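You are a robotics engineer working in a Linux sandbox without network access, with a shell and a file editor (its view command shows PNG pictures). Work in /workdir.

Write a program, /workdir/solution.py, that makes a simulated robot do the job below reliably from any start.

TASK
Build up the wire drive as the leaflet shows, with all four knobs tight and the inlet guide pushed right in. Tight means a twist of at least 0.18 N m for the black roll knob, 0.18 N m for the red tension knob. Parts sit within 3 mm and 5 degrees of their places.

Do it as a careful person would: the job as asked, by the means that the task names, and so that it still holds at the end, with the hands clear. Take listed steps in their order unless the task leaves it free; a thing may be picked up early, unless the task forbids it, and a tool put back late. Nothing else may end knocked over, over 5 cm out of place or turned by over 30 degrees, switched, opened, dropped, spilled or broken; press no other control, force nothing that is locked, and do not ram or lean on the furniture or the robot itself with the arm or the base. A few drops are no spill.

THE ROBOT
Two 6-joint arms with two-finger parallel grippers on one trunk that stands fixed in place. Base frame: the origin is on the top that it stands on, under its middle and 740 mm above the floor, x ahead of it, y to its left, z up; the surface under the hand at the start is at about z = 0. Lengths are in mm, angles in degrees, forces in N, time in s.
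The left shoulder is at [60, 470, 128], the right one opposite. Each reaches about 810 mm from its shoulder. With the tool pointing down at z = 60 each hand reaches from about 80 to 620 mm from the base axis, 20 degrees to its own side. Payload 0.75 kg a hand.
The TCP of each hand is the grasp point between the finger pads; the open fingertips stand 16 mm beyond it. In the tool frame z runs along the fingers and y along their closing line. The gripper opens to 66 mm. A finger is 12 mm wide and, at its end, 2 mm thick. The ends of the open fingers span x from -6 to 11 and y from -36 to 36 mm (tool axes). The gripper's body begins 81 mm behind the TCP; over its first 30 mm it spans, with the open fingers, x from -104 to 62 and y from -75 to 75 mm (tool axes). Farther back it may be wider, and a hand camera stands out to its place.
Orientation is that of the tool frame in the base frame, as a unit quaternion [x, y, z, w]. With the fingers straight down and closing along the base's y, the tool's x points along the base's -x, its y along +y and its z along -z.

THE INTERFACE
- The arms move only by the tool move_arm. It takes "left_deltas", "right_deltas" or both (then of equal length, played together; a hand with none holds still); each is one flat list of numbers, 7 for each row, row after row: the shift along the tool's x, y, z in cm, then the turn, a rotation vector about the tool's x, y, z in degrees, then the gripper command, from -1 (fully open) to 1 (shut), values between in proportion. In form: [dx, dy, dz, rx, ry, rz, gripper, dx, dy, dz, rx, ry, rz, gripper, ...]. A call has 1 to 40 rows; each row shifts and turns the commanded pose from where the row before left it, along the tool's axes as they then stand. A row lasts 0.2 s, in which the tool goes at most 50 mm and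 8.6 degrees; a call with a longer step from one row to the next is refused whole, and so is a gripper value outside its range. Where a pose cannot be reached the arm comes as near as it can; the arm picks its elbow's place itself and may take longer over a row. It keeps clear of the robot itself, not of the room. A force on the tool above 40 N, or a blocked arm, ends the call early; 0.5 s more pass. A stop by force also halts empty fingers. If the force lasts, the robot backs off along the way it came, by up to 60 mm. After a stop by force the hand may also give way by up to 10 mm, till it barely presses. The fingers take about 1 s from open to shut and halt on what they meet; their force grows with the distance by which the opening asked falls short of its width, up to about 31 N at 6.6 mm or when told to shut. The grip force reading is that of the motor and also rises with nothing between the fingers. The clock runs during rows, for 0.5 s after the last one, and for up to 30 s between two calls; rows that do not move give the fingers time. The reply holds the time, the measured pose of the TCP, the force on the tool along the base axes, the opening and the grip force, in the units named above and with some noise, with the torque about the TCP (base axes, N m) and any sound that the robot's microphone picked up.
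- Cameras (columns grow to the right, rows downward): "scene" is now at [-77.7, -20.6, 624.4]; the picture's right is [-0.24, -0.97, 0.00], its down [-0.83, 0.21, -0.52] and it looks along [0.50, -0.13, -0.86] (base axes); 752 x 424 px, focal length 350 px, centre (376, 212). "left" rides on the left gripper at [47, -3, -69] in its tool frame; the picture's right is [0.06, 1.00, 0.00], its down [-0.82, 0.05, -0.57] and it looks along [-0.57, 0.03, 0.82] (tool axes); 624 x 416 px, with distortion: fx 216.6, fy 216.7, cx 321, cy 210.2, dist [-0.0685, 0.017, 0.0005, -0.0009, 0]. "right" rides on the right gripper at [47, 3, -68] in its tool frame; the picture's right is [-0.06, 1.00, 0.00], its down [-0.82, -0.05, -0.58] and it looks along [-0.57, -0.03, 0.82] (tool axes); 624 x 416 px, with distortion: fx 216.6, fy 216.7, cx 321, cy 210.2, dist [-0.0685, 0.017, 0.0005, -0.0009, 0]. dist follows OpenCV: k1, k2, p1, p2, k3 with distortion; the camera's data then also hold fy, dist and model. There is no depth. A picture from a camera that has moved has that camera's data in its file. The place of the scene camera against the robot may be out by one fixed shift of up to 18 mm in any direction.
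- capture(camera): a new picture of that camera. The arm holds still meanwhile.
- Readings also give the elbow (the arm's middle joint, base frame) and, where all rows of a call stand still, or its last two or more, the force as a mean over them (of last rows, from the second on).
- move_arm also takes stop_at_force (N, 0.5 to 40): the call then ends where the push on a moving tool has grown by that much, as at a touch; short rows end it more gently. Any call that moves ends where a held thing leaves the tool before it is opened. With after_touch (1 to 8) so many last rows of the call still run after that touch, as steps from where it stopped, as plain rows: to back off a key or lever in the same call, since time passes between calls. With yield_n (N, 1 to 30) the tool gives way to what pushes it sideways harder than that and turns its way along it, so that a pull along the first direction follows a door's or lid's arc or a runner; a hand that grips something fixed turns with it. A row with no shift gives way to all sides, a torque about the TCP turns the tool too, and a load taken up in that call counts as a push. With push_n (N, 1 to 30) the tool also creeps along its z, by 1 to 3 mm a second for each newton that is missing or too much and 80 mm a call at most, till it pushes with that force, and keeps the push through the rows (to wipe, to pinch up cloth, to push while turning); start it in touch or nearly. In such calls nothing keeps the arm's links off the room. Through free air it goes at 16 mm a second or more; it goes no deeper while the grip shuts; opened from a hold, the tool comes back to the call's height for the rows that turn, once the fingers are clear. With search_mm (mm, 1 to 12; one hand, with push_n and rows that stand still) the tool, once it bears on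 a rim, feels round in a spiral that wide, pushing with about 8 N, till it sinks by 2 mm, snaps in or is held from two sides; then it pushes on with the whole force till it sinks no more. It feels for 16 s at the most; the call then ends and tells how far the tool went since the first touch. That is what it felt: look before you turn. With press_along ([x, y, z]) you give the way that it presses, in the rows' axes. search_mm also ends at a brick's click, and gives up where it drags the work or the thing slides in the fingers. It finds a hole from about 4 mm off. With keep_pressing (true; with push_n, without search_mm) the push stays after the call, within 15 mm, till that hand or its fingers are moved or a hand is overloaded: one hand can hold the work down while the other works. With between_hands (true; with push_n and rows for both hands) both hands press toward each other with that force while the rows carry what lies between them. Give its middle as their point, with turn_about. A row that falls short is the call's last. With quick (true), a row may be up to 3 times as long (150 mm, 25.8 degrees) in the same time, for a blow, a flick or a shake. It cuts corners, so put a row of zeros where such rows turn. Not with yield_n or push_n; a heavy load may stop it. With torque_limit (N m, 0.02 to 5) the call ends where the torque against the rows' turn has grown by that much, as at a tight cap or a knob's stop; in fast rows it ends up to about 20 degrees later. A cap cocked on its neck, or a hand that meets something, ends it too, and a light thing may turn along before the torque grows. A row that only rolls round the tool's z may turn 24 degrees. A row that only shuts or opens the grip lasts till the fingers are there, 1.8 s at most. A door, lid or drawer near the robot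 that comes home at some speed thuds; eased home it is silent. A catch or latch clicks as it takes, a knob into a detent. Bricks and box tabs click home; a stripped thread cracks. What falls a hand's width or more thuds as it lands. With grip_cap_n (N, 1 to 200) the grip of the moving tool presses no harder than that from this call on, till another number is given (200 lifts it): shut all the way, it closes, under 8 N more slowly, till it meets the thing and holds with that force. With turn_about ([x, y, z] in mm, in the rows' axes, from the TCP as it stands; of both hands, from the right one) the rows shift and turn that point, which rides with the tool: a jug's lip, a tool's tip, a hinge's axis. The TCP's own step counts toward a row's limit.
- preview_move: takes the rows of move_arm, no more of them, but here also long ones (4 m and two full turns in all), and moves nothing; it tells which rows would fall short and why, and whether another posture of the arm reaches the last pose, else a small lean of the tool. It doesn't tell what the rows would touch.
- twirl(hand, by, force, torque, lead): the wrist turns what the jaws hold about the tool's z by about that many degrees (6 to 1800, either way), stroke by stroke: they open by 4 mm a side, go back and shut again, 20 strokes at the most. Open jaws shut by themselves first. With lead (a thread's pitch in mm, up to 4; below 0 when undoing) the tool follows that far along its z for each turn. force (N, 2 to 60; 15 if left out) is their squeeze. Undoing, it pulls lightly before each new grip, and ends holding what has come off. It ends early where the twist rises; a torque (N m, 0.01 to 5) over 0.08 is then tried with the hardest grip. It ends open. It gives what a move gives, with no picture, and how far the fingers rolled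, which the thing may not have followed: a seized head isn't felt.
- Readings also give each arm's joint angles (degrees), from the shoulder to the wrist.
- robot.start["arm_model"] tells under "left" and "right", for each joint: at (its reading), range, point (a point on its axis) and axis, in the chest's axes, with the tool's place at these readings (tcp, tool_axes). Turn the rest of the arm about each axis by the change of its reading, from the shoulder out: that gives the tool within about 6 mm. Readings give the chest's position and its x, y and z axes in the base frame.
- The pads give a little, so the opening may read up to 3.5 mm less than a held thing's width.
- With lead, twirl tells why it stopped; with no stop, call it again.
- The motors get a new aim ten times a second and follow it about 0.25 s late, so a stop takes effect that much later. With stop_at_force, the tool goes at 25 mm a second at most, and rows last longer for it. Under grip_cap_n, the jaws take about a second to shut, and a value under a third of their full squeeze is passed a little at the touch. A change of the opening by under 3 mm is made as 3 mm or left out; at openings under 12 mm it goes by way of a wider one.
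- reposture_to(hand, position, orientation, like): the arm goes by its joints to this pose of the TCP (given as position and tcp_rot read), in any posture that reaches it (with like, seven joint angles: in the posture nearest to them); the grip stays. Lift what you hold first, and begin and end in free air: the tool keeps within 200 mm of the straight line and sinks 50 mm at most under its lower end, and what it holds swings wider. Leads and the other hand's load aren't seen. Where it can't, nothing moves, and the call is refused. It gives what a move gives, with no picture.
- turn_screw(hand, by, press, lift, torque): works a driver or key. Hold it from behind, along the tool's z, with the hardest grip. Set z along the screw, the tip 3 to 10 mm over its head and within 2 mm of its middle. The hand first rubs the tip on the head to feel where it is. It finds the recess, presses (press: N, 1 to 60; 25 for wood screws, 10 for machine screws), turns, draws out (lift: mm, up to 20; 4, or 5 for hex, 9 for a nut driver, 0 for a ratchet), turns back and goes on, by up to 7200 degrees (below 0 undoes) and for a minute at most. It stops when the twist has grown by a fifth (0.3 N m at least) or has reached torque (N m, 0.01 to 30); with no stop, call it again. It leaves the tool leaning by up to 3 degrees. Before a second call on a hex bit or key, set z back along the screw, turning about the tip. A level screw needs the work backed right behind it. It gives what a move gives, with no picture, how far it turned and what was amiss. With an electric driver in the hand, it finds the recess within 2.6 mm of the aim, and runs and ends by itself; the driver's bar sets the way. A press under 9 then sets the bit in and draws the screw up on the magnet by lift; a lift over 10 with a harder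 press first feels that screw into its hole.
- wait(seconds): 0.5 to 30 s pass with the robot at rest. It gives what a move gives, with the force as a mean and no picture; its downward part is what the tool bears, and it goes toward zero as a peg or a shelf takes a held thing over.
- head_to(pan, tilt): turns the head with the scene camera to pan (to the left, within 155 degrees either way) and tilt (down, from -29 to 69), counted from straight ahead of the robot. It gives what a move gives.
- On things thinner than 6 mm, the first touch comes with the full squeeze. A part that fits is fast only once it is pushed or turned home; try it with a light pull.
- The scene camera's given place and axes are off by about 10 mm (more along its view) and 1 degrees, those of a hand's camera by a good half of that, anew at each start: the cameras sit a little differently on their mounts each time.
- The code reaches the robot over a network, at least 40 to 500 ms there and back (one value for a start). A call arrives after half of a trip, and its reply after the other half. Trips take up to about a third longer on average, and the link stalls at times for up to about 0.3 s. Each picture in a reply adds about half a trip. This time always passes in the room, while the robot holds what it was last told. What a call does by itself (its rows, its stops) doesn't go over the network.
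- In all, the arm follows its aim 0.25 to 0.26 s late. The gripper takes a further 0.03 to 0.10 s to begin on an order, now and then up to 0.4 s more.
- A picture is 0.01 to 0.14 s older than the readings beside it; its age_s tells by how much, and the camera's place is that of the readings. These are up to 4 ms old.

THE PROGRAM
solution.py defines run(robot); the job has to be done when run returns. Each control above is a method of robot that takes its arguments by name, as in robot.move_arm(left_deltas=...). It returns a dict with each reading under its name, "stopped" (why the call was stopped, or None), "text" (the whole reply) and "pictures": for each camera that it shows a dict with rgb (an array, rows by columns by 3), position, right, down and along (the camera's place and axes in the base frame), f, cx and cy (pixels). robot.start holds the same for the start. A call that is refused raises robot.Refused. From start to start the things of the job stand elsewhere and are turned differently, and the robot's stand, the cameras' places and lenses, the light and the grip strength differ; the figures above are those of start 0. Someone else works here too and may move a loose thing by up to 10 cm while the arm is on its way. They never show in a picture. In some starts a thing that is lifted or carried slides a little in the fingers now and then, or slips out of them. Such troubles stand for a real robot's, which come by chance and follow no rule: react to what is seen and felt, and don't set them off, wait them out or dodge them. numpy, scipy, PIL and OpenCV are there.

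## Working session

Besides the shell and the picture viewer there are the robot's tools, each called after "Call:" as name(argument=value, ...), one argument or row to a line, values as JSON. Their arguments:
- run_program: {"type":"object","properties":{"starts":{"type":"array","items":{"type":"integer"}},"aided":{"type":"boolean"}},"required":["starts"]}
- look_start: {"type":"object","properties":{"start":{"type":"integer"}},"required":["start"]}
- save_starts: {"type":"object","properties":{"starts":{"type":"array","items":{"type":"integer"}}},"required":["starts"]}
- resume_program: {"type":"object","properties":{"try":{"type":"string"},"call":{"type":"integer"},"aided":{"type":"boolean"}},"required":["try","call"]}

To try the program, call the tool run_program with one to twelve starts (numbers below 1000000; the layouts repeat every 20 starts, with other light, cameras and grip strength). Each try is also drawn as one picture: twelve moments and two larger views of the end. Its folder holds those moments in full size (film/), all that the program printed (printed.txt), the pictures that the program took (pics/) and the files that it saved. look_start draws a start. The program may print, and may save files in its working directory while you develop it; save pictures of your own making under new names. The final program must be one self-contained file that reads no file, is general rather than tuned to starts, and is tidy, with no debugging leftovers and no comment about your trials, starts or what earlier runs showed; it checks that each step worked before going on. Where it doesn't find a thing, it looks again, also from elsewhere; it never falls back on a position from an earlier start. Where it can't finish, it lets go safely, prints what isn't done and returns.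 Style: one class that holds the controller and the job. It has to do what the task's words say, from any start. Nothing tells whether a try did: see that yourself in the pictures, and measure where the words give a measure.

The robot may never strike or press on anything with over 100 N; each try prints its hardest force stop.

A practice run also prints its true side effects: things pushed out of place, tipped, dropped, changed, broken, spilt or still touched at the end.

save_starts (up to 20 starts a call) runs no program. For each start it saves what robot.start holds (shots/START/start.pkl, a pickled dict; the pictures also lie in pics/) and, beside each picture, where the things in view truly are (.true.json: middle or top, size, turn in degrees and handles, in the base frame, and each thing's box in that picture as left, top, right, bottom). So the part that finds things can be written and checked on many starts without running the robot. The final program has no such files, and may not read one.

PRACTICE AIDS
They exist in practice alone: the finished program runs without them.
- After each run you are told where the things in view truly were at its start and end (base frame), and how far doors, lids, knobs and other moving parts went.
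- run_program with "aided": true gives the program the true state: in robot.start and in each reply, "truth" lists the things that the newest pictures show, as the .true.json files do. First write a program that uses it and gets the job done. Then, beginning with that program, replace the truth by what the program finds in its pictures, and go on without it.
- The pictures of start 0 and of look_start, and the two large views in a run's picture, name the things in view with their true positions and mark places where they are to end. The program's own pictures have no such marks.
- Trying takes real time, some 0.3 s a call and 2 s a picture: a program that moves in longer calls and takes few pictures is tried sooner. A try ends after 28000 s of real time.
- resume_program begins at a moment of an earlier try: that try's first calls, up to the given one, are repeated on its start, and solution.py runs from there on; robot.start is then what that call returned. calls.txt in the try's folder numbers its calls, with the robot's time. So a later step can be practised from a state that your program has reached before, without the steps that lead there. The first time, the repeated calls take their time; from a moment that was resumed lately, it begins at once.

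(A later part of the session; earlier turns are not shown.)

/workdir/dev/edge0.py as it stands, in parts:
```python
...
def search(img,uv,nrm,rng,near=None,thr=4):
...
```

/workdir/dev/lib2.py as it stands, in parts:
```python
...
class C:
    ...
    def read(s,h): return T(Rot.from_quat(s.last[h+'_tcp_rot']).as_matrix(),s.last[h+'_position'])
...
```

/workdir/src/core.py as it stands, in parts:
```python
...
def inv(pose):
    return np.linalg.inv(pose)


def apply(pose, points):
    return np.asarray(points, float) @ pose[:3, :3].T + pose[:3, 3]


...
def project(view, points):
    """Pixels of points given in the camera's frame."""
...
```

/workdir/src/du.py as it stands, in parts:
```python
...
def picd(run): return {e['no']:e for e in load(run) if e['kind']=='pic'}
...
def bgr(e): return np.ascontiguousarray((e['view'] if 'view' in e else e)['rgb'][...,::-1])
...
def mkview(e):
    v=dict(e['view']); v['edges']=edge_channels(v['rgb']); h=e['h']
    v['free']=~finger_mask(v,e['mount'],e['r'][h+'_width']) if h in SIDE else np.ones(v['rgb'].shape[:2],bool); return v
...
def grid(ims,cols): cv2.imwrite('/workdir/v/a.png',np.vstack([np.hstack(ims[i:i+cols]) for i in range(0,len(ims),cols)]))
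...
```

View /workdir/v/a.png

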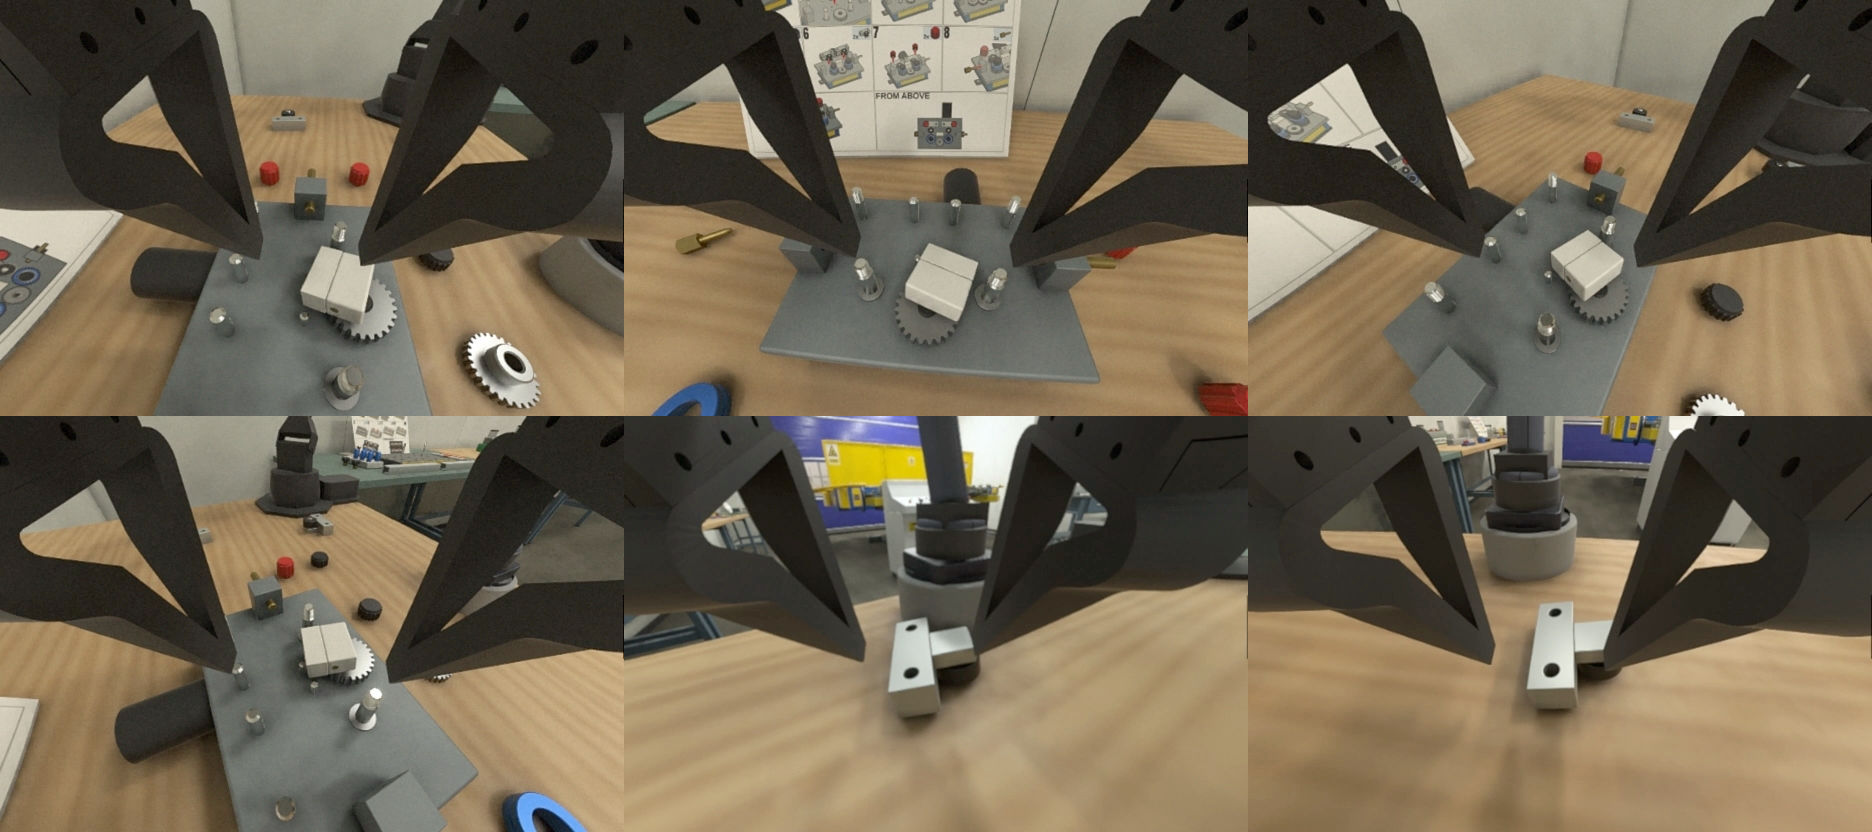

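```bash
cd /workdir/src; python - <<'E'
import glob,re,numpy as np
rows=[]
for f in sorted(glob.glob('/workdir/runs/0[23][1-3]_*/printed.txt')):
    if not re.search('(021|022|031|033)_',f): continue
    T=open(f).read().split('\n'); step=None; 
    num=lambda s:[float(x) for x in re.findall(r'-?\d+\.?\d*(?:e-?\d+)?',s)]
    Y=None; cur=None
    for l in T:
        if '== STEP' in l: step=l; cur=None
        if step and 'centre guide' in step and ' fit ' in l: Y=round(num(l.split('[')[2])[1]/50)*50
        if step and 'pressure arm' in step:
            sy=num(step.split('[')[1])[1]
            if ' plan ' in l and ' fit ' in l:
                put=num(l.split('[')[2]); cur=dict(run=f.split('/')[3],hand=l.split()[2],Y=Y,sy=sy,put=put,outer=abs(put[1]-Y)>40,tilt=num(l.split('tilt')[1])[0],cost=num(l.split('cost')[1])[0],p=[],l=[]); rows.append(cur)
            if 'lined' in l and cur: last=num(l.split('[')[1])
            if 'pressed' in l and cur: cur['p'].append(num(l.split('[')[1])[2:4]); cur['l'].append(last[:2])
for outer in (True,False):
    R=[r for r in rows if r['outer']==outer and r['p']]
    print(outer,len(R),'first ok',sum(r['p'][0][0]<19 for r in R),'any ok',sum(r['p'][-1][0]<19 for r in R))
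for r in rows:
    if r['p'] and r['p'][0][0]>=19: print(r['run'],r['hand'],r['Y'],r['sy'],r['outer'],r['tilt'],r['p'],r['l'])
from collections import Counter
print(sorted(Counter((r['Y'],round(r['put'][0]/50)*50,r['sy'],r['hand'],r['outer']) for r in rows).items()))
E
```

```text
True 12 first ok 10 any ok 12
False 85 first ok 63 any ok 77
021_start123 right -50 40.0 False 0.0 [[19.16, 4.15]] [[0.2, -0.07]]
021_start126 right -50 40.0 False 0.0 [[22.15, 6.73], [1.05, 0.21]] [[0.54, -0.54], [0.47, -0.1]]
021_start127 right -100 40.0 False 0.0 [[19.47, 4.18], [30.8, 8.5], [1.44, -1.33]] [[0.1, 0.17], [-0.19, 0.71], [-0.02, -0.13]]
021_start128 right 0 40.0 False 12.0 [[24.9, 10.88], [30.05, 9.32]] [[0.26, 0.25], [0.59, 0.38]]
021_start136 right 0 40.0 False 12.0 [[30.31, 8.83], [0.84, 0.6]] [[-0.54, -0.24], [0.64, -0.31]]
022_start145 right 0 40.0 False 12.0 [[26.31, 13.95]] [[0.31, -0.31]]
022_start146 right -50 40.0 False 0.0 [[28.36, 5.31], [2.02, 1.95]] [[0.57, -0.45], [0.03, 0.75]]
022_start148 right 0 40.0 False 12.0 [[29.09, 6.3], [25.7, 8.98]] [[0.19, -0.23], [-0.61, 0.25]]
031_start152 right 0 -40.0 False 0.0 [[24.03, -8.2], [0.8, 0.06]] [[-0.62, -0.52], [0.63, 0.35]]
031_start153 right -50 -40.0 False 0.0 [[19.73, -4.74], [0.99, -0.48]] [[0.01, -0.35], [0.58, 0.37]]
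031_start154 right 0 40.0 False 12.0 [[24.33, 9.85], [26.31, 13.95]] [[0.25, 0.61], [0.51, -0.13]]
031_start154 left 0 -40.0 False 12.0 [[24.55, -9.37], [0.84, -0.58]] [[0.33, -0.05], [-0.06, 0.48]]
031_start156 right 0 40.0 False 12.0 [[28.76, 5.41], [31.14, 8.31]] [[0.52, -0.32], [0.41, -0.21]]
031_start156 left 0 40.0 True 0.0 [[24.59, -4.26], [24.34, -3.16], [0.85, 0.14]] [[-0.3, -0.15], [-0.11, 0.31], [-0.29, 0.99]]
031_start157 right -100 40.0 False 0.0 [[24.67, 8.57], [1.19, -0.18]] [[0.27, 0.39], [-0.07, -0.16]]
031_start158 right -100 40.0 False 0.0 [[27.3, 4.78], [17.76, 4.6]] [[0.02, 0.52], [-0.04, 0.6]]
031_start159 right -100 40.0 False 0.0 [[24.58, 9.69], [1.1, -0.39]] [[-0.01, 0.47], [0.08, -0.35]]
031_start162 right -100 40.0 False 0.0 [[27.74, 5.6], [19.67, 5.08], [2.14, 1.5]] [[0.28, 0.44], [0.72, 0.35], [-0.19, -0.15]]
033_start165 right 0 40.0 False 12.0 [[19.8, 3.92], [31.14, 8.26], [1.38, 0.19]] [[-0.07, 0.45], [-0.01, 1.01], [0.5, -0.47]]
033_start168 right 0 40.0 False 12.0 [[24.84, 9.39], [18.28, 4.86]] [[0.36, 0.63], [-0.37, -0.55]]
033_start171 right 0 40.0 False 12.0 [[28.55, 6.56], [24.73, 8.97]] [[0.7, -0.14], [0.37, 0.36]]
033_start171 left 0 40.0 True 0.0 [[23.54, -4.59], [0.44, -0.38]] [[0.62, -0.09], [-0.41, -0.15]]
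033_start172 right 0 40.0 False 12.0 [[24.64, 8.8], [19.91, 4.66], [24.28, 8.86]] [[-0.15, 0.57], [-0.34, -0.6], [0.39, 0.52]]
033_start174 left 0 -40.0 False 12.0 [[29.7, -9.07], [0.39, -0.15]] [[-0.12, -0.27], [0.4, 0.86]]
[((-100, 350, -40.0, 'right', False), 3), ((-100, 350, 40.0, 'right', False), 4), ((-100, 400, -40.0, 'right', False), 16), ((-100, 400, -40.0, 'right', True), 1), ((-100, 400, 40.0, 'right', False), 12), ((-50, 300, -40.0, 'right', False), 4), ((-50, 300, 40.0, 'right', False), 3), ((-50, 350, -40.0, 'right', False), 5), ((-50, 350, 40.0, 'right', False), 5), ((0, 400, -40.0, 'left', False), 5), ((0, 400, -40.0, 'right', False), 15), ((0, 400, -40.0, 'right', True), 7), ((0, 400, 40.0, 'left', False), 2), ((0, 400, 40.0, 'left', True), 4), ((0, 400, 40.0, 'right', False), 19), ((50, 350, -40.0, 'right', True), 1), ((50, 350, 40.0, 'right', False), 1), ((50, 400, -40.0, 'left', False), 1), ((50, 400, -40.0, 'right', True), 2), ((50, 400, 40.0, 'left', False), 1), ((50, 400, 40.0, 'right', False), 2)]
```

```bash
cd /workdir/src; python - <<'E'
from du import *
P=picd('033_start170')
ims=[]
for n,c in ((35,(624-338,416-287)),(37,(624-317,416-280)),(38,(624-340,416-265)),(39,(624-328,416-232)),(24,None),(25,None)):
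    im=bgr(P[n])
    if c is None:
        e=P[n]; v=mkview(e); c=project(v,apply(inv(v['pose']),np.array([122,230,20. if n==24 else 40])))
    im=cv2.getRectSubPix(im,(120,120) if n!=25 else (160,160),tuple(map(float,c)))[::-1,::-1]
    ims.append(cv2.resize(im,(600,600),interpolation=cv2.INTER_CUBIC))
grid(ims,3)
E
```

```text
(no output)
```

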